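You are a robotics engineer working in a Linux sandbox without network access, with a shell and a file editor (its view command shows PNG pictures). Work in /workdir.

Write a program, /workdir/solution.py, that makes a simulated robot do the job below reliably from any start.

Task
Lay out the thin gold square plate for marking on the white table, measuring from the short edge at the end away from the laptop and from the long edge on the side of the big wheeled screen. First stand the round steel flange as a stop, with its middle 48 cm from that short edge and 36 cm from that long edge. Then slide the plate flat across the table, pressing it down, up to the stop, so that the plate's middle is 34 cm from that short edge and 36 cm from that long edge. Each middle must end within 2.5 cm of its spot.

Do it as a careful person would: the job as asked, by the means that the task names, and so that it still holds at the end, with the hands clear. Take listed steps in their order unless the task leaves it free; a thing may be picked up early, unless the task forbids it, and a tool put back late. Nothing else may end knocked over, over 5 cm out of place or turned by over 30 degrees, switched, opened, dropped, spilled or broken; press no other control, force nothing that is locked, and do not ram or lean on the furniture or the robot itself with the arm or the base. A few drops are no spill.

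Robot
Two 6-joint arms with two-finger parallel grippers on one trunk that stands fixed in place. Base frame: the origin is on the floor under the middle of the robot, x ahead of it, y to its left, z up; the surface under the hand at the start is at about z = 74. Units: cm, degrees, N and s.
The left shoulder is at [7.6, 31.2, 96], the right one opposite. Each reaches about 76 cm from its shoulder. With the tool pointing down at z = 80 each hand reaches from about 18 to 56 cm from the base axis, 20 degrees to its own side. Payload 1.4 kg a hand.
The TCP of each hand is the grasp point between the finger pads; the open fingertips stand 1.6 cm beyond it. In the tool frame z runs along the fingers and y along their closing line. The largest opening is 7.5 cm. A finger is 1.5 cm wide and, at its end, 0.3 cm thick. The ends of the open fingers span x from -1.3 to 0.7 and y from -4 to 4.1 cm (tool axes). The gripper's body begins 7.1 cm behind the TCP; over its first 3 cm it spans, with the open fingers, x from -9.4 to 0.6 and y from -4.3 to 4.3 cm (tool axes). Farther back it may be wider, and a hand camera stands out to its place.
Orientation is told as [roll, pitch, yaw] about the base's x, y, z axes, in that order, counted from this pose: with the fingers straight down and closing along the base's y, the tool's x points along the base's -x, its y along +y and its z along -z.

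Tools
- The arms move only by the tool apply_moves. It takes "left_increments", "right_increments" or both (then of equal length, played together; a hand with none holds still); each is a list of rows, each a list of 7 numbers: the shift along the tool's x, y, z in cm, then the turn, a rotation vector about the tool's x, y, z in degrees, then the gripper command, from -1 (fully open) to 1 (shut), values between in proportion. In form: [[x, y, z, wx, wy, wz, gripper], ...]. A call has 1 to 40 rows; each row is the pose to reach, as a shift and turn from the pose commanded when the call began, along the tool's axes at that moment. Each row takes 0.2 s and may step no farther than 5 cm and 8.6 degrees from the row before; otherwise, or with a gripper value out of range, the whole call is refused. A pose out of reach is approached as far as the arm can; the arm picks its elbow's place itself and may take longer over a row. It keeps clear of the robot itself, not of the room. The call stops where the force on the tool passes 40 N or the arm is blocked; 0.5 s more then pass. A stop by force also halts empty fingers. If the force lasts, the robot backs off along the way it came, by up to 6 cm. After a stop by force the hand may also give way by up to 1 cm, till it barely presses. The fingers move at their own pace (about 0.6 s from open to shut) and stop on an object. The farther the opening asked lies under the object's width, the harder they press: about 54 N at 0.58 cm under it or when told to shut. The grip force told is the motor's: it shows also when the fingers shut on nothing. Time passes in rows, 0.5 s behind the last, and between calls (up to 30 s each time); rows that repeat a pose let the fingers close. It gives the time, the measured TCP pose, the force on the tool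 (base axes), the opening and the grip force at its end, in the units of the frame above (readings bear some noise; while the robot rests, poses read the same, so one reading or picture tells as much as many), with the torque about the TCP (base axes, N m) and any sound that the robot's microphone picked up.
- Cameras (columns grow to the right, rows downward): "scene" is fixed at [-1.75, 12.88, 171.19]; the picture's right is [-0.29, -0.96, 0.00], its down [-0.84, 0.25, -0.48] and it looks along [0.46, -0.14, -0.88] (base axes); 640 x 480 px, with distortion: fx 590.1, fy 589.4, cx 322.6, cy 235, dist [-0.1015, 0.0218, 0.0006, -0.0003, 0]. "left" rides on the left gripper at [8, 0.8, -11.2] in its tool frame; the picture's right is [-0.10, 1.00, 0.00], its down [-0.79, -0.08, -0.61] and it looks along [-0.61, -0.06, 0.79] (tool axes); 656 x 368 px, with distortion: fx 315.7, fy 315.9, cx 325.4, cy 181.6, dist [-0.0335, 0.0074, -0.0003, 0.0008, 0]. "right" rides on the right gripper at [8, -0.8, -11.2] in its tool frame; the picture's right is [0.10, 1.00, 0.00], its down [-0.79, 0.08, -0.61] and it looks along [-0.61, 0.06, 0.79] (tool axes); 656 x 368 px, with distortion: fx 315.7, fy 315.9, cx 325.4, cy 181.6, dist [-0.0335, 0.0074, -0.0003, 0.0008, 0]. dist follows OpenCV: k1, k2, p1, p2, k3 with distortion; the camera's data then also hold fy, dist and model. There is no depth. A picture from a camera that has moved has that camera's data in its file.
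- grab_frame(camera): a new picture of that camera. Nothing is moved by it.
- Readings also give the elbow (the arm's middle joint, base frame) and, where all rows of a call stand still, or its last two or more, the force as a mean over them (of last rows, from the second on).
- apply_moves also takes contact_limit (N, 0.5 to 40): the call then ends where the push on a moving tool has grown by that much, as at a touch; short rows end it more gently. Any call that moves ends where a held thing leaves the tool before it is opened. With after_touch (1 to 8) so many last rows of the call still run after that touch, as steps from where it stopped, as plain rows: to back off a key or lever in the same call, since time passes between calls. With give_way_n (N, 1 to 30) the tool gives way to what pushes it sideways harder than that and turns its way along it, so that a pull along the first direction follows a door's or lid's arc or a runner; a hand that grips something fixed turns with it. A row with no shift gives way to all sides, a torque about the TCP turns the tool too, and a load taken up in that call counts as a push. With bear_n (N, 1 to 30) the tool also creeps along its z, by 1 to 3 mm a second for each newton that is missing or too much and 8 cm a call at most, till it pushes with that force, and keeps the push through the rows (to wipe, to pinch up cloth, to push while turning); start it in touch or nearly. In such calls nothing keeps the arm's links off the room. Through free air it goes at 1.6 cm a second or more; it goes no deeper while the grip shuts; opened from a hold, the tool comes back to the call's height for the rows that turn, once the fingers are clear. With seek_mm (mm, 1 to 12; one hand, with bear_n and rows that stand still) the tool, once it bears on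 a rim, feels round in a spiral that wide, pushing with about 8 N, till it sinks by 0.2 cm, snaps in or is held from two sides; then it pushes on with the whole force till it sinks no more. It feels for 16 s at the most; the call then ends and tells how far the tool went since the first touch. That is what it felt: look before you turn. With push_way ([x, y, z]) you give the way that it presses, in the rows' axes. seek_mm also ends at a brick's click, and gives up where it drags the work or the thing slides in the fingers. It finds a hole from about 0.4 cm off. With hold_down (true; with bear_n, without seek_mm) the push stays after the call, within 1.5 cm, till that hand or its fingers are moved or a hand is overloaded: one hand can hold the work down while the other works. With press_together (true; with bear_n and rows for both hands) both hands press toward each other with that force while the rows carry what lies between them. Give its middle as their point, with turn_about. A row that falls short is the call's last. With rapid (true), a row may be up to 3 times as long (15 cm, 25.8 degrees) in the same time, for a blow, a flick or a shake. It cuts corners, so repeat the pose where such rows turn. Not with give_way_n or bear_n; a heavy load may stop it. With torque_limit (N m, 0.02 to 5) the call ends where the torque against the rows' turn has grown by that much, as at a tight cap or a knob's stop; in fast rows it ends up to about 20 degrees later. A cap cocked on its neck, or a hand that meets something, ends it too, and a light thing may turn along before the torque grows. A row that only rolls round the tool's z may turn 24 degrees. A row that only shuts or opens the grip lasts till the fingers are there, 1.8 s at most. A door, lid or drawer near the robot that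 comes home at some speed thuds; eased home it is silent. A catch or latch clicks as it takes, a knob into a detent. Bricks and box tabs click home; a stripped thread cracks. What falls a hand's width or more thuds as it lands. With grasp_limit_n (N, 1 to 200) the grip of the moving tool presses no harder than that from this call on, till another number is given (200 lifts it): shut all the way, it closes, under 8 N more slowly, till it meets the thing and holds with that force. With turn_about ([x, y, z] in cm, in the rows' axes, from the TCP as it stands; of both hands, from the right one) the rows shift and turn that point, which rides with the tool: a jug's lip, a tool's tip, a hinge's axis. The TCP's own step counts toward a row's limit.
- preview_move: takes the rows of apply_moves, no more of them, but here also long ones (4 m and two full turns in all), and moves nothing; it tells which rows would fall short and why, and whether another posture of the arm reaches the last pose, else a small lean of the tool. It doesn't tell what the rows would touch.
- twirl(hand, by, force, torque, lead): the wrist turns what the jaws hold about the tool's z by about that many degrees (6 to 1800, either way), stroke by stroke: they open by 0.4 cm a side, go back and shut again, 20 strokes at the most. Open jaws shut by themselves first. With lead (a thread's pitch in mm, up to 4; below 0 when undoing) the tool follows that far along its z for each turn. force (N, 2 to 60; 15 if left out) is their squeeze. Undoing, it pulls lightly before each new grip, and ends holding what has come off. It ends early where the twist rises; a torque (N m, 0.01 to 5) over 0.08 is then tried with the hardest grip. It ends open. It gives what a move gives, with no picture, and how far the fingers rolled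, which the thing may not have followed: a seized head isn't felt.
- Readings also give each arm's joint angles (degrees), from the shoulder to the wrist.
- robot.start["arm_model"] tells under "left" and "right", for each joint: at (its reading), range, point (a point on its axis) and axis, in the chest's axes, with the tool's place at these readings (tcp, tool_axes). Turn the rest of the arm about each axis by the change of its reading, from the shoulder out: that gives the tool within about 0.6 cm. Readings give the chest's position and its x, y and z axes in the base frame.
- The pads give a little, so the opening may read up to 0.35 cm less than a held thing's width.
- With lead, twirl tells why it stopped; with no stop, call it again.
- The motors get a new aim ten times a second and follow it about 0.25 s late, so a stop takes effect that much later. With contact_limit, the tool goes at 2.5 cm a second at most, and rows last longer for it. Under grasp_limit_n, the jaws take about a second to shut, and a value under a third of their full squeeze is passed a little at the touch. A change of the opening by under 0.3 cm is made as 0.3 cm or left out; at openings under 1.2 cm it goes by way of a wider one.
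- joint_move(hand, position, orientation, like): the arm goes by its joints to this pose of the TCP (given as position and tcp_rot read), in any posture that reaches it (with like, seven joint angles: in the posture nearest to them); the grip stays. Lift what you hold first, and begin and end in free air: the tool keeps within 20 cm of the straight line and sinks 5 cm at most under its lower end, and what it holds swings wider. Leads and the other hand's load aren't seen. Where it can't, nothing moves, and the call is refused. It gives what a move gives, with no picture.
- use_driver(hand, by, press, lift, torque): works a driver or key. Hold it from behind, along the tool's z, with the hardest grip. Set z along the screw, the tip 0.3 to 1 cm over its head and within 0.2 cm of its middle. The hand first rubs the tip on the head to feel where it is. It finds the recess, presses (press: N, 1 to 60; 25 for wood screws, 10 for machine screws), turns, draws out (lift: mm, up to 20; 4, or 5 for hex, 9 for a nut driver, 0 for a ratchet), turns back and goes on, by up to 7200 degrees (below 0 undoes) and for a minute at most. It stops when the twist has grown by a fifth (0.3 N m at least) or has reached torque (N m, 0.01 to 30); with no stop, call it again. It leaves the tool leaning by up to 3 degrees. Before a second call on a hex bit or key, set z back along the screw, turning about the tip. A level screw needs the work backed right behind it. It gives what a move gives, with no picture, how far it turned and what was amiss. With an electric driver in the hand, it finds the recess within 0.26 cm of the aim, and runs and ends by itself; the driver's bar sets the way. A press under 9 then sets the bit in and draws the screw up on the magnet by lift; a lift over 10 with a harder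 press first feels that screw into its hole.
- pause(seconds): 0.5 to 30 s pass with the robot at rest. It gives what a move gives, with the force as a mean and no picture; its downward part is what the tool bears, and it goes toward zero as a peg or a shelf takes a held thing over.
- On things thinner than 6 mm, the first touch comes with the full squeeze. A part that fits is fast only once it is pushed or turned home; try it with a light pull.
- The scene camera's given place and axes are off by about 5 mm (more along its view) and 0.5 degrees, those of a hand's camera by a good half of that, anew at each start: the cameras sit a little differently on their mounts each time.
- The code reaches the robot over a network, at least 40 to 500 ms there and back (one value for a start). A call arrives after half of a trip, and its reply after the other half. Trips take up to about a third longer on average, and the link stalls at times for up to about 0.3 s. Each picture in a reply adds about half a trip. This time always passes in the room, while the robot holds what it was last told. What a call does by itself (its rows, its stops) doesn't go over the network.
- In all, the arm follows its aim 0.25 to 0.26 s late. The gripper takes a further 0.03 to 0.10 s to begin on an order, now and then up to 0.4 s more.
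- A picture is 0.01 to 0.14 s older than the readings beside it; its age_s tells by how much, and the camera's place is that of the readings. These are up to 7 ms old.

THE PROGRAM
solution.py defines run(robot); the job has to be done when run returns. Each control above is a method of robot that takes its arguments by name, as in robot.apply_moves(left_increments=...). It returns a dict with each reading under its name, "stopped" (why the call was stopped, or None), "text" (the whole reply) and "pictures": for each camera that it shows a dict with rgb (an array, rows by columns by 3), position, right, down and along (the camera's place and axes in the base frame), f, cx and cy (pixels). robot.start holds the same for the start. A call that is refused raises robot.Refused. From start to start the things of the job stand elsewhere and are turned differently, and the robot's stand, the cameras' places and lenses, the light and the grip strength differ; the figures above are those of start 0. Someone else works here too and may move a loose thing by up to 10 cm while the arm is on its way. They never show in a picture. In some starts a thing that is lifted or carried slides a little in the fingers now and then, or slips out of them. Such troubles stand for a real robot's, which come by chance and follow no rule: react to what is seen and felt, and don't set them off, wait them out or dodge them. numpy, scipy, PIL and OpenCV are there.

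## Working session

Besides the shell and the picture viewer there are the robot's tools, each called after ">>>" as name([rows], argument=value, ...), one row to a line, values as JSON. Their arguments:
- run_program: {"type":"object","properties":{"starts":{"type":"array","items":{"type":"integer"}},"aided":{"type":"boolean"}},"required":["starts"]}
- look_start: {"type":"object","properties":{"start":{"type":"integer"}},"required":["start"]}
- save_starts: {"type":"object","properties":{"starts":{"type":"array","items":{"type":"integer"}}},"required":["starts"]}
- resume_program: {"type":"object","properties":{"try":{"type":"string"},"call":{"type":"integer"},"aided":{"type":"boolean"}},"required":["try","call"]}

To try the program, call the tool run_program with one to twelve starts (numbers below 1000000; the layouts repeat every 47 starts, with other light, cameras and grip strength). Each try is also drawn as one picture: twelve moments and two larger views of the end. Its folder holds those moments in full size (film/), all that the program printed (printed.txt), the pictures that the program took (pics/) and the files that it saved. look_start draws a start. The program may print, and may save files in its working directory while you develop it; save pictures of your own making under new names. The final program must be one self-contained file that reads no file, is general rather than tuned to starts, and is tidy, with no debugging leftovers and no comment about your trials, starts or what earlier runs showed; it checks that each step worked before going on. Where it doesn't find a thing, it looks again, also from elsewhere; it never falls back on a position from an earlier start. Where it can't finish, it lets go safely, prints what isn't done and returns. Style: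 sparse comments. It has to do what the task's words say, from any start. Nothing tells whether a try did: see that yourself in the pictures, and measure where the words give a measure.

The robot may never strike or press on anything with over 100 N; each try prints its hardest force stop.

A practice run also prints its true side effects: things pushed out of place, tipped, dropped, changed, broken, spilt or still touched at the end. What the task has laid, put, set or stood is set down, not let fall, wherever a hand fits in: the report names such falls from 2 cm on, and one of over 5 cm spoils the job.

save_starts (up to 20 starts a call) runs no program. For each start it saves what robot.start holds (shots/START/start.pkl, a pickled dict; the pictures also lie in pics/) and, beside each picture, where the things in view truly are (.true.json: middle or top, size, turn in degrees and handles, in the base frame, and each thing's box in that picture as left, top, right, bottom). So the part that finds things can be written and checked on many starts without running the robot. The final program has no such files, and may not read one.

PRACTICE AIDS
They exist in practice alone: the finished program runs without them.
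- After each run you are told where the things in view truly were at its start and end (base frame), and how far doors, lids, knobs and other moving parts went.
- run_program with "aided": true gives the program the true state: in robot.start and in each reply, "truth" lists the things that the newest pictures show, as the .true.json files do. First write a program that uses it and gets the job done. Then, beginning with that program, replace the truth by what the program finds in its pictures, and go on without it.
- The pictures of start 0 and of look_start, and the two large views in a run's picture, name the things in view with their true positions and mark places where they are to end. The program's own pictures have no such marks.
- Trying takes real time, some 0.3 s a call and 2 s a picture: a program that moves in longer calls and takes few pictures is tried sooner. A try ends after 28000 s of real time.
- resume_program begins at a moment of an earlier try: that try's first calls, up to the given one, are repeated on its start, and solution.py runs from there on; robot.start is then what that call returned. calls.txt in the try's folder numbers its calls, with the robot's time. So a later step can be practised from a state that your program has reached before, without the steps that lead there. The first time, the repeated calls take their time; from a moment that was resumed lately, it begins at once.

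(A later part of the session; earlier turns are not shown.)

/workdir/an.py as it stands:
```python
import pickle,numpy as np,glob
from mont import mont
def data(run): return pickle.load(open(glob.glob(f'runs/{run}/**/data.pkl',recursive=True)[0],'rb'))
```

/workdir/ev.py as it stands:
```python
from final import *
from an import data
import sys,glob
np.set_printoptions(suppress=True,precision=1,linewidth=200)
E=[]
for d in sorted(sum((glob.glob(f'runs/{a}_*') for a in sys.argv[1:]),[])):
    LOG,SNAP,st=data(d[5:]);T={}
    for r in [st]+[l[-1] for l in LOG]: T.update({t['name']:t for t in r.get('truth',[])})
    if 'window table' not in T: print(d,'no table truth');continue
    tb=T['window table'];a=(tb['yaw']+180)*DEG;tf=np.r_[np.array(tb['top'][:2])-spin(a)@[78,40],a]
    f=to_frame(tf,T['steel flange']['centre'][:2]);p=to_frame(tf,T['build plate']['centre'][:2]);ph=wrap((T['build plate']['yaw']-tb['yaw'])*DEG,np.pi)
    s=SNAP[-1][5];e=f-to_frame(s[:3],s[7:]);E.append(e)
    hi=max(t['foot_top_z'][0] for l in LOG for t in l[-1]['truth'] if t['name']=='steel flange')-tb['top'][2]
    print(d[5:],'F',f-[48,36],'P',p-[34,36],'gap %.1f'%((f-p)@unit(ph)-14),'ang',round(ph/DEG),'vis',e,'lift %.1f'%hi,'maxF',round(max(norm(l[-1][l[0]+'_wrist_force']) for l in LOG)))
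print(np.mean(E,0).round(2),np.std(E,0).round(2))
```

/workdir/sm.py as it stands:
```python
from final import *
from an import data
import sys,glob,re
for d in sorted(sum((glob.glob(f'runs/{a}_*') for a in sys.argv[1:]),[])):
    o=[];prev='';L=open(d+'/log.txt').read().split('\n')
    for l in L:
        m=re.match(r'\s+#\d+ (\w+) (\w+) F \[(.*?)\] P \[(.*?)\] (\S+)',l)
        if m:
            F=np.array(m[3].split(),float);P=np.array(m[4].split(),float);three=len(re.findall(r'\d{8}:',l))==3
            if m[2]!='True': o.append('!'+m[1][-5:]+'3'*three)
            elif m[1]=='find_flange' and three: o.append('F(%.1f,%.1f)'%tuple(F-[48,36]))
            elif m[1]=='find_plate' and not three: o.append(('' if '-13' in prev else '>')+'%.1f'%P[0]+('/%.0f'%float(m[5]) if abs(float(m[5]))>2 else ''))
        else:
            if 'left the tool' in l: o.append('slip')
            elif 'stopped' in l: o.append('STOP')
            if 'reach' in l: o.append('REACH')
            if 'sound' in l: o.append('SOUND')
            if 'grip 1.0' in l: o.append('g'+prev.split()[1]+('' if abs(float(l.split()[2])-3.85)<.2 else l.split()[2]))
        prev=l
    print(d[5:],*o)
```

>>> run_program(starts=[1,3,4,5,7,8,9,11,12,13,14,15], aided=true)

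```text
start 1: the program ran to its end; ended at 112 s after 59 calls; force stops 0; side effects: none; picture: runs/016_start1/film.png
truly, at the start (base frame, cm): steel flange middle [51.8, 31.6, 75.4], turned -49.0 degrees; window table top [86.6, 25.2, 73.7], turned -158.0 degrees; build plate middle [32.5, -1.4, 74.5], turned -158.0 degrees
truly, at the end (base frame, cm): steel flange middle [60.4, 10.6, 75.4], turned -65.0 degrees; window table top [86.6, 25.2, 73.7], turned -158.0 degrees; build plate middle [47.3, 5.6, 74.5], turned -158.0 degrees
The flange is 48.1 cm from the short edge and 36.1 cm from the long edge.
The plate is 34.1 cm from the short edge and 35.2 cm from the long edge.

start 3: the program ran to its end; ended at 78 s after 45 calls; force stops 0; side effects: none; picture: runs/016_start3/film.png
truly, at the start (base frame, cm): steel flange middle [58.8, 25.7, 75.7], turned -98.0 degrees; window table top [93.7, 22.4, 74.0], turned -157.0 degrees; build plate middle [40.0, -5.2, 74.8], turned -157.0 degrees
truly, at the end (base frame, cm): steel flange middle [68.2, 7.6, 75.7], turned -112.0 degrees; window table top [93.7, 22.4, 74.0], turned -157.0 degrees; build plate middle [55.3, 2.5, 74.8], turned -157.0 degrees
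The flange is 48.7 cm from the short edge and 36.3 cm from the long edge.
The plate is 34.7 cm from the short edge and 35.3 cm from the long edge.

start 4: the program ran to its end; ended at 595 s after 376 calls; force stops 0; side effects: none; picture: runs/016_start4/film.png
truly, at the start (base frame, cm): steel flange middle [39.2, 18.2, 75.3], turned 103.0 degrees; window table top [89.6, 6.8, 73.6], turned -169.0 degrees; build plate middle [31.6, -9.5, 74.4], turned -169.0 degrees
truly, at the end (base frame, cm): steel flange middle [60.7, -2.7, 75.3], turned 72.0 degrees; window table top [89.6, 6.8, 73.6], turned -169.0 degrees; build plate middle [47.0, -5.5, 74.4], turned -168.0 degrees
The flange is 47.6 cm from the short edge and 36.4 cm from the long edge.
The plate is 33.7 cm from the short edge and 35.2 cm from the long edge.

start 5: the program ran to its end; ended at 78 s after 46 calls; force stops 0; side effects: none; picture: runs/016_start5/film.png
truly, at the start (base frame, cm): steel flange middle [44.3, 22.3, 75.0], turned 79.0 degrees; build plate middle [33.5, 1.4, 74.1], turned -162.0 degrees
truly, at the end (base frame, cm): steel flange middle [62.2, 11.8, 75.0], turned 76.0 degrees; window table top [89.2, 24.5, 73.3], turned -162.0 degrees; build plate middle [48.7, 7.5, 74.1], turned -161.0 degrees
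The flange is 48.3 cm from the short edge and 36.3 cm from the long edge.
The plate is 34.2 cm from the short edge and 35.2 cm from the long edge.

start 7: the program ran to its end; ended at 112 s after 73 calls; force stops 0; side effects: none; picture: runs/016_start7/film.png
truly, at the start (base frame, cm): steel flange middle [46.3, 33.5, 75.8], turned 174.0 degrees; window table top [85.8, 24.5, 74.1], turned -162.0 degrees; build plate middle [29.8, 2.1, 74.9], turned -162.0 degrees
truly, at the end (base frame, cm): steel flange middle [58.4, 11.4, 75.8], turned 145.0 degrees; window table top [85.8, 24.5, 74.1], turned -162.0 degrees; build plate middle [44.9, 7.7, 74.9], turned -163.0 degrees
The flange is 47.8 cm from the short edge and 35.8 cm from the long edge.
The plate is 33.8 cm from the short edge and 35.1 cm from the long edge.

start 8: the program ran to its end; ended at 81 s after 45 calls; force stops 0; side effects: none; picture: runs/016_start8/film.png
truly, at the start (base frame, cm): steel flange middle [40.6, 25.4, 75.1], turned 72.0 degrees; window table top [88.3, 10.0, 73.4], turned -168.0 degrees; build plate middle [30.4, -6.9, 74.2], turned -168.0 degrees
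truly, at the end (base frame, cm): steel flange middle [60.6, 0.2, 75.1], turned 49.0 degrees; window table top [88.3, 10.0, 73.4], turned -168.0 degrees; build plate middle [46.8, -2.4, 74.2], turned -168.0 degrees
The flange is 48.9 cm from the short edge and 36.2 cm from the long edge.
The plate is 34.8 cm from the short edge and 35.3 cm from the long edge.

start 9: the program ran to its end; ended at 80 s after 52 calls; force stops 0; side effects: none; picture: runs/016_start9/film.png
truly, at the start (base frame, cm): steel flange middle [43.8, 38.8, 75.2], turned 5.0 degrees; build plate middle [33.3, 6.3, 74.3], turned -157.0 degrees
truly, at the end (base frame, cm): steel flange middle [60.8, 18.3, 75.2], turned -37.0 degrees; window table top [87.0, 34.0, 73.5], turned -157.0 degrees; build plate middle [47.8, 13.2, 74.3], turned -157.0 degrees
The flange is 47.7 cm from the short edge and 35.9 cm from the long edge.
The plate is 33.7 cm from the short edge and 35.1 cm from the long edge.

start 11: the program ran to its end; ended at 74 s after 48 calls; force stops 0; side effects: none; picture: runs/016_start11/film.png
truly, at the start (base frame, cm): steel flange middle [38.6, 18.4, 75.0], turned -164.0 degrees; window table top [90.1, 9.1, 73.3], turned -168.0 degrees; build plate middle [32.1, -7.7, 74.1], turned -168.0 degrees
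truly, at the end (base frame, cm): steel flange middle [60.9, -0.5, 75.0], turned 167.0 degrees; window table top [90.1, 9.1, 73.3], turned -168.0 degrees; build plate middle [47.3, -3.6, 74.1], turned -168.0 degrees
The flange is 47.5 cm from the short edge and 36.6 cm from the long edge.
The plate is 33.5 cm from the short edge and 35.2 cm from the long edge.

start 12: the program ran to its end; ended at 93 s after 48 calls; force stops 0; side effects: none; picture: runs/016_start12/film.png
truly, at the start (base frame, cm): steel flange middle [45.7, 19.9, 74.8], turned 126.0 degrees; window table top [96.0, 11.2, 73.1], turned -168.0 degrees; build plate middle [38.1, -5.9, 73.9], turned -168.0 degrees
truly, at the end (base frame, cm): steel flange middle [67.6, 1.0, 74.8], turned 112.0 degrees; window table top [96.0, 11.2, 73.1], turned -168.0 degrees; build plate middle [53.9, -1.4, 73.9], turned -168.0 degrees
The flange is 48.0 cm from the short edge and 35.9 cm from the long edge.
The plate is 33.9 cm from the short edge and 35.4 cm from the long edge.

start 13: the program ran to its end; ended at 144 s after 76 calls; force stops 0; side effects: none; picture: runs/016_start13/film.png
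truly, at the start (base frame, cm): steel flange middle [50.6, 28.1, 75.0], turned 30.0 degrees; window table top [86.3, 24.8, 73.3], turned -160.0 degrees; build plate middle [31.4, -0.2, 74.1], turned -160.0 degrees
truly, at the end (base frame, cm): steel flange middle [59.9, 11.3, 75.0], turned 15.0 degrees; window table top [86.3, 24.8, 73.3], turned -160.0 degrees; build plate middle [46.5, 7.0, 74.1], turned -159.0 degrees
The flange is 48.4 cm from the short edge and 36.4 cm from the long edge.
The plate is 34.4 cm from the short edge and 35.7 cm from the long edge.

start 14: the program ran to its end; ended at 123 s after 72 calls; force stops 0; side effects: none; picture: runs/016_start14/film.png
truly, at the start (base frame, cm): steel flange middle [53.8, 33.9, 75.7], turned -79.0 degrees; window table top [89.2, 28.6, 74.0], turned -159.0 degrees; build plate middle [34.7, 2.9, 74.8], turned -159.0 degrees
truly, at the end (base frame, cm): steel flange middle [62.7, 14.2, 75.7], turned -96.0 degrees; window table top [89.2, 28.6, 74.0], turned -159.0 degrees; build plate middle [49.4, 9.7, 74.8], turned -159.0 degrees
The flange is 47.9 cm from the short edge and 36.0 cm from the long edge.
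The plate is 34.0 cm from the short edge and 35.3 cm from the long edge.

start 15: the program ran to its end; ended at 82 s after 69 calls; force stops 0; side effects: none; picture: runs/016_start15/film.png
truly, at the start (base frame, cm): steel flange middle [45.1, 31.7, 75.9], turned 104.0 degrees; window table top [92.3, 19.7, 74.2], turned -163.0 degrees; build plate middle [36.3, -2.6, 75.0], turned -163.0 degrees
truly, at the end (base frame, cm): steel flange middle [65.2, 7.4, 75.9], turned 81.0 degrees; window table top [92.3, 19.7, 74.2], turned -163.0 degrees; build plate middle [51.7, 3.2, 75.0], turned -163.0 degrees
The flange is 48.6 cm from the short edge and 36.3 cm from the long edge.
The plate is 34.3 cm from the short edge and 35.2 cm from the long edge.
```

```bash
cd /workdir && ls && cat mk.sh && python3 sm.py 016 && python3 ev.py 016
```

```text
an.py
base.py
col.py
collect.py
ev.py
final.py
kin.py
lg.sh
mk.sh
mont.py
ortho.py
p1_head.py
p2_vision.py
p3_arm.py
p4_job.py
p9_dev.py
pics
q1.py
runs
shots
sm.py
solution.py
start0
t2.py
t3.py
t4.py
t5.py
t6.py
t7.py
t8.py
t9.py
tab.py
tv.py
v
x1.py
#!/bin/bash
cd /workdir; cat p1_head.py p2_vision.py p3_arm.py p4_job.py > final.py
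if [ "$1" = final ]; then cp final.py solution.py; else cat final.py p9_dev.py > solution.py; fi
python3 -m pyflakes final.py 2>/dev/null; python3 -c "import final"
016_start1 gl slip F(0.4,17.9) gl F(0.1,0.1) >17.8 >22.9 >27.6 >33.0 >34.1 F(0.1,0.1)
016_start11 gr F(-0.6,0.6) >17.8 >21.6 >28.0 >32.1 >32.1 >33.5 F(-0.5,0.6)
016_start12 gl F(-0.0,-0.1) >17.6 >22.0 >27.4 >32.2 >33.5 >33.9 F(-0.0,-0.1)
016_start13 !lange gl slip F(-1.8,16.4) gl slip F(-1.8,14.8) gl F(0.4,0.3) >17.8 >22.1 >27.6 >33.1 >34.4 F(0.4,0.4)
016_start14 gl slip F(-1.5,15.5) gl slip F(-2.0,15.6) gl F(-0.1,-0.1) >17.8 >22.7 >28.0 >32.6 >34.0 F(-0.0,-0.0)
016_start15 gl F(0.6,0.3) >17.8 >23.6 >27.7 32.0 >33.2 >34.3 >34.3 >34.3 >34.3 >34.3 >34.3 >34.3 >34.3 F(0.6,0.3)
016_start3 gl F(0.6,0.3) >17.6 >23.0 >28.9 >33.2 >34.7 F(0.7,0.2)
016_start4 gr5.81 slip F(-16.6,24.9) gr5.81 slip F(-15.9,24.5) gr5.81 slip F(-15.2,24.1) gr5.81 slip F(-14.6,23.6) gr5.81 slip F(-14.1,23.3) gr5.81 F(-14.1,23.3) gr5.81 slip F(-13.5,22.9) gr5.81 slip F(-12.8,22.5) gr5.81 F(-12.7,22.5) gr5.81 slip F(-12.2,22.1) gr5.81 F(-12.2,22.1) gr5.81 F(-12.2,22.1) gr5.81 F(-12.2,22.0) gr5.81 F(-12.1,22.1) gr5.81 F(-12.1,22.0) gr5.81 F(-12.1,22.1) gr5.81 F(-12.1,22.1) gr5.81 F(-12.1,22.1) gr5.81 F(-12.0,22.1) gr5.81 slip F(-11.3,21.6) gr5.81 slip F(-10.7,21.2) gr5.81 slip F(-10.4,20.9) gr5.81 F(-10.4,20.9) gr F(-0.4,0.4) >17.8 >21.4 >27.4 >31.3 >33.3 >33.3 >33.3 >33.7 F(-0.4,0.4)
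016_start5 gl F(0.2,0.3) >17.8 >23.1 >28.0 >32.9 >34.2 F(0.3,0.3)
016_start7 gl slip F(-4.4,21.7) gl slip F(-2.2,12.4) gl F(-0.2,-0.2) >17.7 >22.8 >27.6 >32.9 >33.8 F(-0.2,-0.2)
016_start8 gl F(0.8,0.2) >17.7 >21.6 >29.2 >33.6 >34.8 F(0.9,0.2)
016_start9 F(-9.0,34.3) gl F(-0.3,-0.1) >17.8 >22.7 >28.1 >32.7 >33.8 F(-0.3,-0.1)
016_start1 F [0.2 0.3] P [0.2 0.5] gap 0.0 ang 0 vis [0.1 0.1] lift 1.3 maxF 16
016_start11 F [-0.6  0.7] P [-0.5  0.5] gap -0.1 ang 0 vis [-0.  0.] lift 1.7 maxF 17
016_start12 F [ 0.1 -0.1] P [0.2 0.4] gap -0.1 ang 0 vis [ 0.1 -0. ] lift 1.2 maxF 18
016_start13 F [0.6 0.3] P [0.5 0.9] gap 0.1 ang 1 vis [ 0.2 -0. ] lift 1.1 maxF 16
016_start14 F [0.1 0.1] P [0.1 0.6] gap 0.0 ang 0 vis [0.2 0.1] lift 1.2 maxF 17
016_start15 F [0.5 0.2] P [0.3 0.1] gap 0.1 ang 0 vis [-0.1 -0.1] lift 1.2 maxF 20
016_start3 F [0.7 0.3] P [0.9 0.7] gap -0.1 ang 0 vis [0.1 0.1] lift 1.2 maxF 21
016_start4 F [-0.2  0.2] P [-0.2  0.1] gap -0.0 ang 1 vis [ 0.2 -0.2] lift 2.2 maxF 16
016_start5 F [0.4 0.3] P [0.2 0.3] gap 0.2 ang 1 vis [ 0.1 -0. ] lift 1.1 maxF 14
016_start7 F [-0.1  0. ] P [-0.1  0.7] gap -0.0 ang -1 vis [0.1 0.2] lift 1.5 maxF 15
016_start8 F [0.9 0.2] P [0.8 0.5] gap 0.0 ang 0 vis [-0.  -0.1] lift 1.2 maxF 18
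016_start9 F [-0.3 -0.2] P [-0.2  0.2] gap -0.0 ang 0 vis [ 0.  -0.1] lift 1.4 maxF 16
[0.1 0. ] [0.1 0.1]
```

```bash
cd /workdir && cat final.py
```

```text
"""Stand the flange on its spot as a stop, then slide the plate up to it under two fingertips."""
from itertools import product

import cv2
import numpy as np
from scipy.ndimage import map_coordinates
from scipy.optimize import least_squares
from scipy.spatial.transform import Rotation

# Centimetres, radians and newtons. Spots are (from the short edge, from the long edge).
FLANGE_SPOT = np.array([48.0, 36.0])
PLATE_SPOT = np.array([34.0, 36.0])
TOLERANCE = 2.5

TABLE_LENGTH, TABLE_WIDTH, TABLE_THICK = 156.0, 80.0, 2.5
PLATE_HALF, PLATE_THICK, TAB_DEPTH, TAB_HEIGHT = 10.0, 0.4, 2.5, 1.6
DISC_RADIUS, DISC_HEIGHT, HUB_WIDTH, HUB_HEIGHT, BOLT_RADIUS = 4.0, 1.2, 4.0, 3.4, 3.0

DEG = np.pi / 180
UP = np.array([0.0, 0.0, 1.0])


class Failure(Exception):
    pass


def unit(angle):
    return np.array([np.cos(angle), np.sin(angle)])


def spin(angle):
    return np.array([unit(angle), unit(angle + np.pi / 2)]).T


def bearing(vector):
    return np.arctan2(vector[1], vector[0])


def wrap(angle, period=2 * np.pi):
    return (angle + period / 2) % period - period / 2


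def norm(vector):
    return float(np.linalg.norm(vector))


def rotation(vector):
    return cv2.Rodrigues(np.array(vector, float))[0]


def rotvec(matrix):
    return Rotation.from_matrix(matrix).as_rotvec()


def to_world(frame, points):
    return frame[:2] + np.asarray(points) @ spin(frame[2]).T


def to_frame(frame, points):
    return (np.asarray(points) - frame[:2]) @ spin(frame[2])


def at_height(points, z):
    points = np.asarray(points, float)
    return np.concatenate([points, np.broadcast_to(z, points.shape[:-1])[..., None]], -1)


# ---------------------------------------------------------------- seeing

OTHER, WHITE, GOLD, FLOOR, DARK = range(5)
TABLE_SIDES, PLATE_SIDES = (0, 1, 3), (4, 5, 6, 7)


def sample(image, pixels, order=1):
    return map_coordinates(image, pixels.T[::-1], order=order, mode="nearest")


def blur(image, sigma):
    return cv2.GaussianBlur(image, (0, 0), sigma)


def opened(mask, size):
    kernel = cv2.getStructuringElement(cv2.MORPH_ELLIPSE, (size, size))
    return cv2.morphologyEx(mask.astype(np.uint8), cv2.MORPH_OPEN, kernel) > 0


class Mount:
    """The shift and the turn about a pivot by which a camera's given pose is off."""

    def __init__(self, pivot, shift, turn):
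        self.pivot = np.array(pivot, float)
        self.spread = np.array([shift] * 3 + [turn] * 3)
        self.error = np.zeros(6)
        self.free = True


class View:
    def __init__(self, picture, mount):
        self.mount = mount
        self.origin = np.array(picture["position"], float)
        self.axes = np.array([picture[key] for key in ("right", "down", "along")], float)
        self.focal = np.array([picture["f"], picture.get("fy", picture["f"])])
        self.centre = np.array([picture["cx"], picture["cy"]])
        self.dist = np.array(picture.get("dist", np.zeros(5)), float)
        self.marks = None
        self._classify(np.asarray(picture["rgb"], np.float32))

    def _classify(self, rgb):
        smooth = blur(rgb, 1.0)
        top = smooth.max(2)
        pale = (smooth.min(2) > 0.7 * top) & (top > 0.55 * np.percentile(top, 90))
        white = np.median(smooth[pale], 0) if pale.sum() > 200 else np.full(3, top.max() + 1)
        self.grey = (rgb / white).mean(2).astype(np.float32)
        smooth = (smooth / white).astype(np.float32)
        red, green, blue = smooth.transpose(2, 0, 1)
        top = np.maximum(smooth.max(2), 0.01)
        hue = (red - green) / np.maximum(top - blue, 0.01)
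        coloured = (green - blue > 0.17 * top) & (red > blue) & (top > 0.3)
        greenish = hue[coloured & (hue < 0.05)]
        split = np.clip(np.median(greenish) + 0.15, -0.03, 0.15) if greenish.size > 2000 else 0.03
        self.kind = np.full(top.shape, OTHER, np.uint8)
        self.kind[top < 0.55] = DARK
        self.kind[(smooth.min(2) > 0.84 * top) & (top > 0.62)] = WHITE
        self.kind[opened(coloured & (hue <= split), 3)] = FLOOR
        self.kind[opened(coloured & (hue > split) & (top > 0.55), 5)] = GOLD
        self._trace(np.ascontiguousarray(blue))

    def _trace(self, blue):
        """Collect the edge points that have a wide white area on their bright side."""
        gx, gy = (cv2.Sobel(blue, cv2.CV_32F, *order) for order in ((1, 0), (0, 1)))
        slope = np.hypot(gx, gy)
        ridge = cv2.Canny((gx * 1000).astype(np.int16), (gy * 1000).astype(np.int16),
                          180, 300, L2gradient=True) > 0
        self.top = opened((self.kind == WHITE) & ~ridge, 19)
        rows, cols = np.nonzero(ridge[4:-4, 4:-4])
        rows, cols = rows + 4, cols + 4
        pixels = np.c_[cols, rows].astype(float)
        normals = np.c_[gx[rows, cols], gy[rows, cols]] / slope[rows, cols, None]
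        before, peak, after = (sample(slope, pixels + k * normals) for k in (-1, 0, 1))
        shift = (after - before) / np.maximum(2 * (2 * peak - before - after), 1e-6)
        pixels += np.clip(shift, -1, 1)[:, None] * normals
        beyond = sample(self.kind, pixels - 3.5 * normals, 0)
        keep = sample(self.kind, pixels + 3.5 * normals, 0) == WHITE
        keep &= (beyond == GOLD) | sample(self.top, pixels + 4.5 * normals, 0)
        self.edges, self.normals, self.beyond = self.rays(pixels[keep]), normals[keep], beyond[keep]

    def pose(self, error=None):
        error = self.mount.error if error is None else error
        turn = rotation(error[3:])
        origin = self.mount.pivot + turn @ (self.origin - self.mount.pivot) + error[:3]
        return origin, self.axes @ turn.T

    def _distort(self, flat):
        k1, k2, p1, p2, k3 = self.dist
        x, y = flat[..., 0], flat[..., 1]
        r = x * x + y * y
        gain = 1 + r * (k1 + r * (k2 + r * k3))
        return np.stack([x * gain + 2 * p1 * x * y + p2 * (r + 2 * x * x),
                         y * gain + 2 * p2 * x * y + p1 * (r + 2 * y * y)], -1)

    def rays(self, pixels):
        seen = (pixels - self.centre) / self.focal
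        flat = seen.copy()
        for _ in range(8):
            flat += seen - self._distort(flat)
        return at_height(flat, 1.0)

    def land(self, rays, z, error=None):
        origin, axes = self.pose(error)
        way = rays @ axes
        return origin[:2] + way[:, :2] * ((z - origin[2]) / np.minimum(way[:, 2:], -1e-3))

    def project(self, points):
        origin, axes = self.pose()
        local = (points - origin) @ axes.T
        flat = np.clip(local[..., :2] / np.maximum(local[..., 2:], 1e-3), -2, 2)
        pixels = self._distort(flat) * self.focal + self.centre
        inside = ((pixels >= 0) & (pixels <= np.array(self.kind.shape[::-1]) - 1)).all(-1)
        return pixels, inside & (local[..., 2] > 1)

    def read(self, image, points, smooth=False):
        """The image's values at a 2-D array of points in space; 0 outside the picture."""
        pixels, inside = self.project(points)
        mode = cv2.INTER_LINEAR if smooth else cv2.INTER_NEAREST
        return cv2.remap(image, pixels.astype(np.float32), None, mode,
                         borderMode=cv2.BORDER_REPLICATE) * inside


def grid(low, high, step):
    return np.stack(np.meshgrid(np.arange(low[0], high[0], step),
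                                np.arange(low[1], high[1], step), indexing="ij"), -1)


def guess_plate(view, z):
    """The square that most of the gold outline agrees with, and how much of it is seen."""
    gold = view.beyond == GOLD
    rays = view.edges[gold]
    points = view.land(rays, z + PLATE_THICK / 2)
    along = at_height(view.normals[gold] @ spin(np.pi / 2), 0.0)
    tangents = view.land(rays + along / view.focal[0], z + PLATE_THICK / 2) - points
    near = np.linalg.norm(points - [45, 0], axis=1) < 55
    if near.sum() < 40:
        return None, 0.0
    points, tangents = points[near], tangents[near]
    lengths = np.minimum(np.linalg.norm(tangents, axis=1), 0.4)
    outward = bearing(tangents.T) - np.pi / 2
    best, most = None, 0.0
    for i, j in np.random.default_rng(0).integers(len(points), size=(400, 2)):
        if abs(np.cos(outward[i] - outward[j])) > 0.3:
            continue
        yaw = outward[i] + wrap(outward[j] - outward[i], np.pi / 2) / 2
        sides = np.round((outward - yaw) / (np.pi / 2)).astype(int)
        normals = unit(yaw + sides * np.pi / 2).T
        offsets = (points * normals).sum(1) - PLATE_HALF
        pose = np.r_[offsets[i] * normals[i] + offsets[j] * normals[j], yaw]
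        fits = np.exp(-((offsets - normals @ pose[:2]) / 1.2) ** 2) * lengths
        fits *= np.abs(to_frame(pose, points)).max(1) < PLATE_HALF + 2
        if fits.sum() > most and min(fits[sides % 2 == k].sum() for k in (0, 1)) > 3:
            best, most = pose, fits.sum()
    return best, most


def dark_spots(image, valid, sigma, count):
    depth = blur(image, 2 * sigma) - blur(image, sigma)
    size = 2 * int(2 * sigma) + 1
    peaks = np.argwhere((depth == cv2.dilate(depth, np.ones((size, size)))) & (depth > 0.02) & valid)
    ring = peaks[:, None, ::-1] + 2.6 * sigma * unit(np.arange(12) * np.pi / 6).T
    soft = blur(image, 0.4 * sigma)
    around = np.sort(sample(soft, ring.reshape(-1, 2)).reshape(-1, 12), 1)[:, 1]
    contrast = around - soft[tuple(peaks.T)]
    order = np.argsort(-contrast)[:count]
    peaks = peaks[order[contrast[order] > 0.06]].astype(float)
    for step in np.eye(2):
        before, peak, after = (sample(depth, (peaks + k * step)[:, ::-1]) for k in (-1, 0, 1))
        shift = (after - before) / np.maximum(2 * (2 * peak - before - after), 1e-6)
        peaks += np.clip(shift, -1, 1)[:, None] * step
    return peaks


def guess_flange(view, z, near=None, radius=16.0):
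    """Find the bore inside its ring of bolt holes, and note these marks in the view."""
    step = 0.125
    low, high = (np.array([8, -45]), np.array([85, 62])) if near is None else (near - radius, near + radius)
    flat = view.read(view.grey, at_height(grid(low, high, step), z + DISC_HEIGHT), smooth=True)
    valid = cv2.erode((flat > 0).astype(np.uint8), np.ones((7, 7))) > 0
    flat = np.log(flat + 0.15)
    holes, bores = (
        view.rays(view.project(at_height(low + step * dark_spots(flat, valid, size / step, count),
                                         z + DISC_HEIGHT))[0])
        for size, count in ((0.25, 80), (0.58, 12)))
    if len(holes) < 4 or len(bores) == 0:
        return None
    errors = view.mount.error[None]
    if view.mount.free and view.mount.spread[3] > DEG:
        errors = np.r_[errors, np.random.default_rng(0).normal(size=(400, 6)) * view.mount.spread]
    best, most = None, 3.0
    for error in errors:
        centres = view.land(bores, z + HUB_HEIGHT, error)
        offsets = (view.land(holes, z + DISC_HEIGHT, error)[None] - centres[:, None]) @ [1, 1j]
        votes = np.exp(-((np.abs(offsets) - BOLT_RADIUS) / 0.45) ** 2 + 6j * np.angle(offsets))
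        k = np.argmax(np.abs(votes.sum(1)))
        total = votes[k].sum()
        agree = (votes[k] * np.conj(total)).real > 0.4 * abs(total)
        if abs(total) > most and agree.sum() >= 4:
            most, best = abs(total), centres[k]
            phase = np.angle(total) / 6
            angles = np.angle(offsets[k, agree])
            view.marks = np.r_[bores[k:k + 1], holes[agree]]
            view.bolt_angles = angles - wrap(angles - phase, np.pi / 3)
    return best


class World:
    """Table, plate and flange, fitted to the pictures together with the cameras' errors.

    The table's frame has its origin in the corner measured from and its x axis toward the
    laptop. The plate's frame has its origin in the square's middle and its y axis toward the tab.
    """

    def __init__(self):
        self.state = np.zeros(9)
        self.table, self.plate, self.flange = self.state[:3], self.state[4:7], self.state[7:]
        self.state[3] = 74.0

    @property
    def z(self):
        return self.state[3]

    def _outline(self, origin):
        """The table's four edges and the plate's, each with the white top on its left."""
        table = to_world(self.table, np.array([[0, 1], [0, 0], [1, 0], [1, 1]]) * [TABLE_LENGTH, TABLE_WIDTH])
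        plate = to_world(self.plate, np.array([[1, 1], [1, -1], [-1, -1], [-1, 1]]) * PLATE_HALF)
        starts = np.r_[table, plate]
        spans = starts[[1, 2, 3, 0, 5, 6, 7, 4]] - starts
        way = origin[:2] - starts
        inset = (spans[:, 0] * way[:, 1] - spans[:, 1] * way[:, 0]) / np.linalg.norm(spans, axis=1)
        heights = self.z + np.repeat([-TABLE_THICK, PLATE_THICK], 4) * (inset < 0)
        return at_height(starts, heights), at_height(spans, 0.0), inset

    def _lines(self, view):
        origin, axes = view.pose()
        starts, spans, _ = self._outline(origin)
        lines = np.cross(spans, starts - origin) @ axes.T
        return lines / np.linalg.norm(lines[:, :2], axis=1, keepdims=True)

    def match(self, view, gate, sides):
        """For each of these outline edges, the view's edge points that lie within the gate."""
        origin, _ = view.pose()
        starts, spans, inset = self._outline(origin)
        lines = self._lines(view)
        found = {}
        for k in sides:
            if k < 4 and inset[k] < -0.3 * (origin[2] - self.z):
                continue
            if k >= 4:
                keep = view.beyond == GOLD
            else:
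                keep = view.beyond == FLOOR if gate > 3 else view.beyond != GOLD
            keep = keep & (np.abs(view.edges @ lines[k]) * view.focal[0] < gate)
            keep &= view.normals @ lines[k, :2] > np.cos(min(10 + gate / 2, 25) * DEG)
            points = view.land(view.edges, starts[k, 2])
            share = (points - starts[k, :2]) @ spans[k, :2] / (spans[k] @ spans[k])
            keep &= np.abs(share - 0.5) < 0.48 + gate / 100
            keep &= np.linalg.norm(points - origin[:2], axis=1) < 110
            if keep.sum() >= 10:
                found[k] = view.edges[keep]
        return found

    def _mark_misses(self, view):
        origin, axes = view.pose()
        seen = view.land(view.marks[1:], self.z + DISC_HEIGHT) @ [1, 1j]
        ring = np.exp(1j * view.bolt_angles)
        phase = np.angle(np.sum((seen - seen.mean()) * np.conj(ring)))
        holes = at_height(self.flange + BOLT_RADIUS * unit(view.bolt_angles + phase).T, self.z + DISC_HEIGHT)
        local = (np.r_[[at_height(self.flange, self.z + HUB_HEIGHT)], holes] - origin) @ axes.T
        misses = (local[:, :2] / local[:, 2:] - view.marks[:, :2]) * view.focal[0]
        misses[0] *= 0.5
        return 1.5 * misses.ravel()

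    def fit(self, views, spread, sides, gates=(1.0, 0.35, 0.12, 0.0)):
        """Adjust the state, each entry as far as its spread suggests, and the free mounts."""
        spread = np.array(spread, float)
        free = spread > 0
        prior = self.state[free]
        mounts = list({id(v.mount): v.mount for v in views if v.mount.free}.values())
        scale = np.concatenate([spread[free]] + [m.spread for m in mounts])
< truncated lines 347-573 >
... def exerted(self):
        """The force at the fingers that best explains how far the joints are wound up."""
        root = np.sqrt(JOINT_STIFFNESS)
        levers = self.chain.forward(self.joints)[2][:3] / root
        return np.linalg.lstsq(levers.T, (self.aim - self.joints) * root, rcond=None)[0]

    def view(self):
        picture = self.robot.grab_frame(camera=self.name)["pictures"][self.name]
        return View(picture, Mount(self.reading()[0], 0.7, 3 * DEG))

    def facing(self, point):
        return bearing(point[:2] - self.shoulder)

    def _solve(self, position, tool):
        return self.chain.inverse(position - self.error[:3], rotation(-self.error[3:]) @ tool)

    def shortfall(self, position, tool, spare=1.2):
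        """By how much a pose near the table lacks that spare reach, or is too near the robot's body."""
        corners = position + HAND_CORNERS @ tool.T
        cramped = np.minimum(BODY_FRONT - corners[:, 0], BODY_TOP - corners[:, 2]).max()
        farther = position + at_height(spare * unit(self.facing(position)), 0.0)
        return max(cramped, self._solve(position, tool)[1], self._solve(farther, tool)[1])

    def best_heading(self, position, lean, spare):
        """The least shortfall at a place and its heading, straight out from the shoulder if possible."""
        options = []
        for swing in np.array([0, -15, 15, -30, 30, -50, 50]) * DEG:
            heading = self.facing(position) + swing
            options.append((self.shortfall(position, attitude(heading, lean), spare), heading))
            if options[-1][0] < 0.1 or norm(position[:2] - self.shoulder) > 50:
                break
        return min(options)

    def _play(self, rows):
        rows = [[*map(float, row), self.grip] for row in rows]
        self.reply = self.robot.apply_moves(**{self.name + "_increments": rows})
        if self.reply["stopped"] or "reach" in self.reply["text"]:
            self.command = self.reading()
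        return not self.reply["stopped"]

    def go(self, position, tool, pace=2.5, push=(0, 0, 0)):
        """Move straight to a pose, with the soft joints wound up so that they push with that force."""
        joints, _ = self._solve(position + self.trim, tool)
        self.aim = joints + np.array(push) @ self.chain.forward(joints)[2][:3] / JOINT_STIFFNESS
        lead = JOINT_FRICTION * np.tanh((joints - self.joints) / (0.5 * DEG))
        start, axes = self.command
        self.command = self.chain.forward(self.aim + lead)[:2]
        move = np.r_[(self.command[0] - start) @ axes, rotvec(axes.T @ self.command[1]) / DEG]
        count = int(np.clip(np.ceil(max(norm(move[:3]) / pace, norm(move[3:]) / min(5, 4 * pace))), 2, 40))
        return self._play(np.outer(np.sin(np.linspace(0, np.pi / 2, count + 1)[1:]) ** 2, move))

    def settle(self, position, tool, pace, push=(0, 0, 0)):
        """Move to a pose in free air and take out what the hand comes to rest beside it."""
        if not self.go(position, tool, pace, push):
            return False
        lag = (position - self.position) * [1, 1, 0]
        if norm(lag) < 0.35:
            return True
        self.trim = np.clip(self.trim + 0.8 * lag, -1, 1)
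        return self.go(position, tool, pace, push)

    def set_grip(self, grip):
        self.grip = grip
        self._play(np.zeros((4, 6)))

    def rise(self, height):
        if self.position[2] < height - 2:
            self.go(at_height(self.position[:2], height), self.tool, pace=1.2)

    def park(self, x, y, z, heading, lean):
        self.error, self.trim, self.grip = np.zeros(6), np.zeros(3), OPEN
        if norm(self.position - [x, y, z]) > 2.5:
            self.go(np.array([x, y, z]), attitude(heading * DEG, lean * DEG))


# ---------------------------------------------------------------- the job

# Poses (x, y, z, heading, lean) of the left and the right hand that leave the work in view.
LOOKOUTS = [((23, 55, 100, -35, 10), (38, -36, 99, 90, 8)),
            ((32, 46, 98, -80, 0), (34, -46, 98, 80, 0)),
            ((28, 38, 98, -70, 15), (46, -36, 96, 105, 0)),
            ((42, 44, 97, -85, 10), (28, -30, 98, 55, 0))]
GRASP_HEIGHT, CARRY_LIFT, FLANGE_WEIGHT, TOUCH = 2.7, 1.8, 5.4, 2.5
PRESS, DRAG, STEERING, TURNING_ROOM = 12.0, 4.5, 2.8 * DEG, 6.0


class Job:
    def __init__(self, robot):
        self.robot, self.world = robot, World()
        self.arms = [Arm(robot, "left"), Arm(robot, "right")]
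        self.scene = None
        self.undone = "standing the flange and sliding the plate"

    def look(self, *arms):
        picture = self.robot.grab_frame(camera="scene")["pictures"]["scene"]
        self.scene = self.scene or Mount(picture["position"], 0.6, 0.5 * DEG)
        return [View(picture, self.scene)] + [arm.view() for arm in arms]

    def overlook(self, find, things):
        for poses in LOOKOUTS:
            for arm, pose in zip(self.arms, poses):
                arm.rise(self.world.z + 8)
                arm.park(*pose)
            if find(self.look(*self.arms)):
                return
        raise Failure(f"could not see {things}")

    def look_closely(self, arm, find):
        """Find a thing again, and by it where the hand truly is; give the views if it was seen."""
        views = self.look(arm)
        if not find(views):
            return None
        arm.error = views[1].mount.error
        return views

    def plan_carry(self, spots):
        """The arm, one lean for both spots so that the flange stays upright, and a heading at each."""
        plans = []
        arms = sorted(self.arms, key=lambda arm: max(norm(spot[:2] - arm.shoulder) for spot in spots))
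        for degrees, arm in product((25, 30, 35, 40, 44, 47, 50, 53, 56, 60, 0), arms):
            (pick, first), (place, last) = (
                arm.best_heading(spot, degrees * DEG, spare=1.5 * (degrees < 50)) for spot in spots)
            plans.append((5 * pick + place, pick, arm, degrees * DEG, first, last))
            if max(pick, place) < 0.5:
                return plans[-1][2:]
        _, pick, *plan = min(plans, key=lambda plan: plan[0])
        if pick > 1.5:
            raise Failure("the flange is out of reach")
        return plan

    def stand_flange(self):
        """Carry the flange to its spot by the hub; tell whether it was set down there."""
        world = self.world
        goal = to_world(world.table, FLANGE_SPOT)
        arm, lean, heading, end_heading = self.plan_carry(at_height([world.flange, goal], world.z + GRASP_HEIGHT))
        expected = world.flange.copy()
        for back, height, steep in ((4, 8, 32), (3, 11, 20), (10, 12, 25)):
            arm.go(at_height(expected - back * unit(heading), world.z + height),
                   attitude(heading, min(lean, steep * DEG)))
            if self.look_closely(arm, world.find_flange):
                break
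        else:
            return False
        if norm(world.flange - expected) > 2:
            return False

        tool, hub, arm.grip = attitude(heading, lean), world.flange + 0.4 * unit(heading), AJAR
        if not (arm.settle(at_height(hub, world.z + 5.5), tool, 1.2)
                and arm.go(at_height(hub, world.z + GRASP_HEIGHT), tool, 0.6, -TOUCH * UP)):
            return False
        arm.set_grip(SHUT)
        held = arm.position
        place = at_height(goal + (held[:2] - world.flange) @ unit(heading) * unit(end_heading), held[2])
        path = to_frame(world.plate, np.linspace(world.flange, goal, 30))
        lift = UP * (CARRY_LIFT + TAB_HEIGHT * (np.linalg.norm(path - [0, PLATE_HALF], axis=1).min() < 10))
        weight, end_tool = FLANGE_WEIGHT * UP, attitude(end_heading, lean)

        def holding():
            return abs(arm.gap - HUB_WIDTH) < 0.6

        placed = (holding() and arm.go(held + lift, tool, 0.7, weight)
                  and holding() and arm.settle(place + lift, end_tool, 1.2, weight)
                  and holding() and arm.go(place, end_tool, 0.5, weight) and holding())
        self.let_go(arm)
        return placed

    def let_go(self, arm):
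        """Put whatever the hand holds onto the table, unwind the joints and open."""
        arm.trim = np.zeros(3)
        if arm.grip == SHUT and arm.gap > 1:
            arm.go(at_height(arm.position[:2], self.world.z + GRASP_HEIGHT), arm.tool, 0.6, -TOUCH / 2 * UP)
        arm.go(arm.position, arm.tool, pace=0.7)
        if arm.grip == SHUT:
            arm.set_grip(AJAR if arm.gap < 5 else OPEN)

    def plate_goal(self):
        """Squared to the table and touching the flange, with the tab at one side."""
        world = self.world
        yaw = world.plate[2] + wrap(world.table[2] - world.plate[2], np.pi)
        along = to_frame(world.table, world.flange)[0] - DISC_RADIUS - PLATE_HALF
        across = PLATE_SPOT[1] - TAB_DEPTH / 4 * np.cos(yaw - world.table[2])
        return np.r_[to_world(world.table, [along, across]), yaw]

    def plate_is_at(self, goal, slack=1.0):
        short, across = (goal[:2] - self.world.plate[:2]) @ spin(self.world.table[2])
        return -1 < short < 0.15 * slack and abs(across) < 0.5 * slack

    def next_leg(self, goal):
        """The plate's next shift and turn, or None. It can be turned only as it travels."""
        world = self.world
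        forward, turn = unit(world.table[2]), goal[2] - world.plate[2]
        way = goal[:2] - world.plate[:2]
        at_stop = norm(goal[:2] - world.flange) < PLATE_HALF + DISC_RADIUS + 1
        if at_stop and abs(turn) < 14 * DEG:
            arrived = self.plate_is_at(goal)
            way += forward * (-1.3 if norm(way) > 2.5 else 0.15)
        else:
            way -= forward * TURNING_ROOM * at_stop
            arrived = norm(way) < 1.5
        if arrived:
            return None
        way /= np.ceil(norm(way) / 6)
        return np.r_[way, np.clip(turn, -STEERING * norm(way), STEERING * norm(way))]

    def pressing_pose(self, arm, tips, height=0.0):
        """The most upright pose with the fingertips over (x, y, heading), and its shortfall."""
        poses = []
        for lean in np.array([15, 20, 25, 30, 35, 40, 5]) * DEG:
            tool = attitude(tips[2], lean)
            position = at_height(tips[:2], self.world.z + PLATE_THICK + height) - tool @ FINGERTIPS
            poses.append((position, tool, arm.shortfall(position, tool)))
            if poses[-1][2] < 0.2:
                break
        return min(poses, key=lambda pose: pose[2])

    def plan_stroke(self, goal):
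        """The arm and the place for its fingertips: near the plate's middle, on the outside of a turn."""
        plate, plans = self.world.plate, []
        turn = goal[2] - plate[2]
        outside = np.clip(turn / (5 * DEG), -4, 4) * unit(bearing(goal - plate) - np.pi / 2 - turn / 2)
        arms = sorted(self.arms, key=lambda arm: norm(plate[:2] - arm.shoulder) + norm(goal[:2] - arm.shoulder))
        for inward, arm in product((0, 2.5, 5, -3), arms):
            offset = outside - inward * unit(arm.facing(plate))
            swing = np.clip(arm.facing(goal) - turn - arm.facing(plate), -55 * DEG, 55 * DEG)
            tips = np.r_[plate[:2] + offset / max(1.0, norm(offset) / 5), arm.facing(plate) + swing]
            end = np.r_[to_world(goal, to_frame(plate, tips[:2])), tips[2] + turn]
            first, last = self.pressing_pose(arm, tips), self.pressing_pose(arm, end)
            lean = np.arccos(-max(first[1][2, 2], last[1][2, 2]))
            cost = 10 * first[2] + last[2] + max(0.0, lean / DEG - 31) / 10
            if cost < 0.3:
                return arm, tips
            plans.append((cost, arm, tips))
        return min(plans, key=lambda plan: plan[0])[1:]

    def slide_plate(self, goal):
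        """Press on the plate and lead it toward the goal for as long as it follows the fingers."""
        world = self.world
        arm, tips = self.plan_stroke(goal)
        plate, flange = world.plate.copy(), world.flange.copy()
        arm.go(*self.pressing_pose(arm, tips, 4.0)[:2])
        views = self.look_closely(arm, world.find_plate)
        if not views or norm((world.plate - plate) * [1, 1, 10]) > 1.5:
            return
        if world.find_flange(views[:1]) and norm(world.flange - flange) > 0.6:
            return

        position, tool, _ = self.pressing_pose(arm, tips)
        following = arm.go(position, tool, 0.7) and arm.go(position, tool, 0.7, -PRESS * UP)
        pressed, heading, drag = to_frame(world.plate, tips[:2]), tips[2], DRAG
        for _ in range(12):
            leg = self.next_leg(goal)
            contact = to_frame(world.plate, (arm.position + arm.tool @ FINGERTIPS)[:2])
            if not following or leg is None or norm(contact - pressed) > 3:
                break
            target, way = world.plate + leg, unit(bearing(leg))
            heading += leg[2]
            position, tool, shortfall = self.pressing_pose(arm, np.r_[to_world(target, contact), heading])
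            following = (shortfall < 3 and arm.go(position, tool, 0.5, [*(drag * way), -PRESS])
                         and world.find_plate(self.look(arm), target))
            drag = np.clip(arm.exerted()[:2] @ way, DRAG / 2, PRESS)
        self.let_go(arm)

    def work(self):
        world = self.world
        self.overlook(world.survey, "the table's edges, the plate and the flange")
        self.scene.free = False
        spot, allowed = to_world(world.table, FLANGE_SPOT), 0.5
        for _ in range(30):
            goal = self.plate_goal()
            run_up = np.r_[to_world(world.table, PLATE_SPOT - [2.3 * TURNING_ROOM, 0]), goal[2]]
            if norm(world.flange - spot) > allowed:
                self.undone = "standing the flange and sliding the plate"
                if np.abs(to_frame(world.plate, spot)).max() < PLATE_HALF + DISC_RADIUS + 1.5:
                    self.slide_plate(run_up)
                elif self.stand_flange():
                    allowed = min(allowed + 0.4, 0.7 * TOLERANCE)
            else:
                self.undone, allowed = "sliding the plate up to the flange", 0.7 * TOLERANCE
                if abs(goal[2] - world.plate[2]) > 10 * DEG and norm((goal - world.plate)[:2]) < 1.5 * TURNING_ROOM:
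                    self.slide_plate(run_up)
                elif self.plate_is_at(goal, slack=2):
                    return
                else:
                    self.slide_plate(goal)
            self.overlook(world.find_both, "the plate and the flange")
        raise Failure("too many attempts")


def run(robot):
    job = Job(robot)
    try:
        job.work()
    except (Failure, robot.Refused) as reason:
        for arm in job.arms:
            job.let_go(arm)
            arm.rise(job.world.z + 16)
        print(f"Not done: {job.undone} ({reason}).")
        return
    world = job.world
    for name, middle in (("flange", world.flange), ("plate", world.plate[:2])):
        print("The {} is {:.1f} cm from the short edge and {:.1f} cm from the long edge.".format(
            name, *to_frame(world.table, middle)))
```

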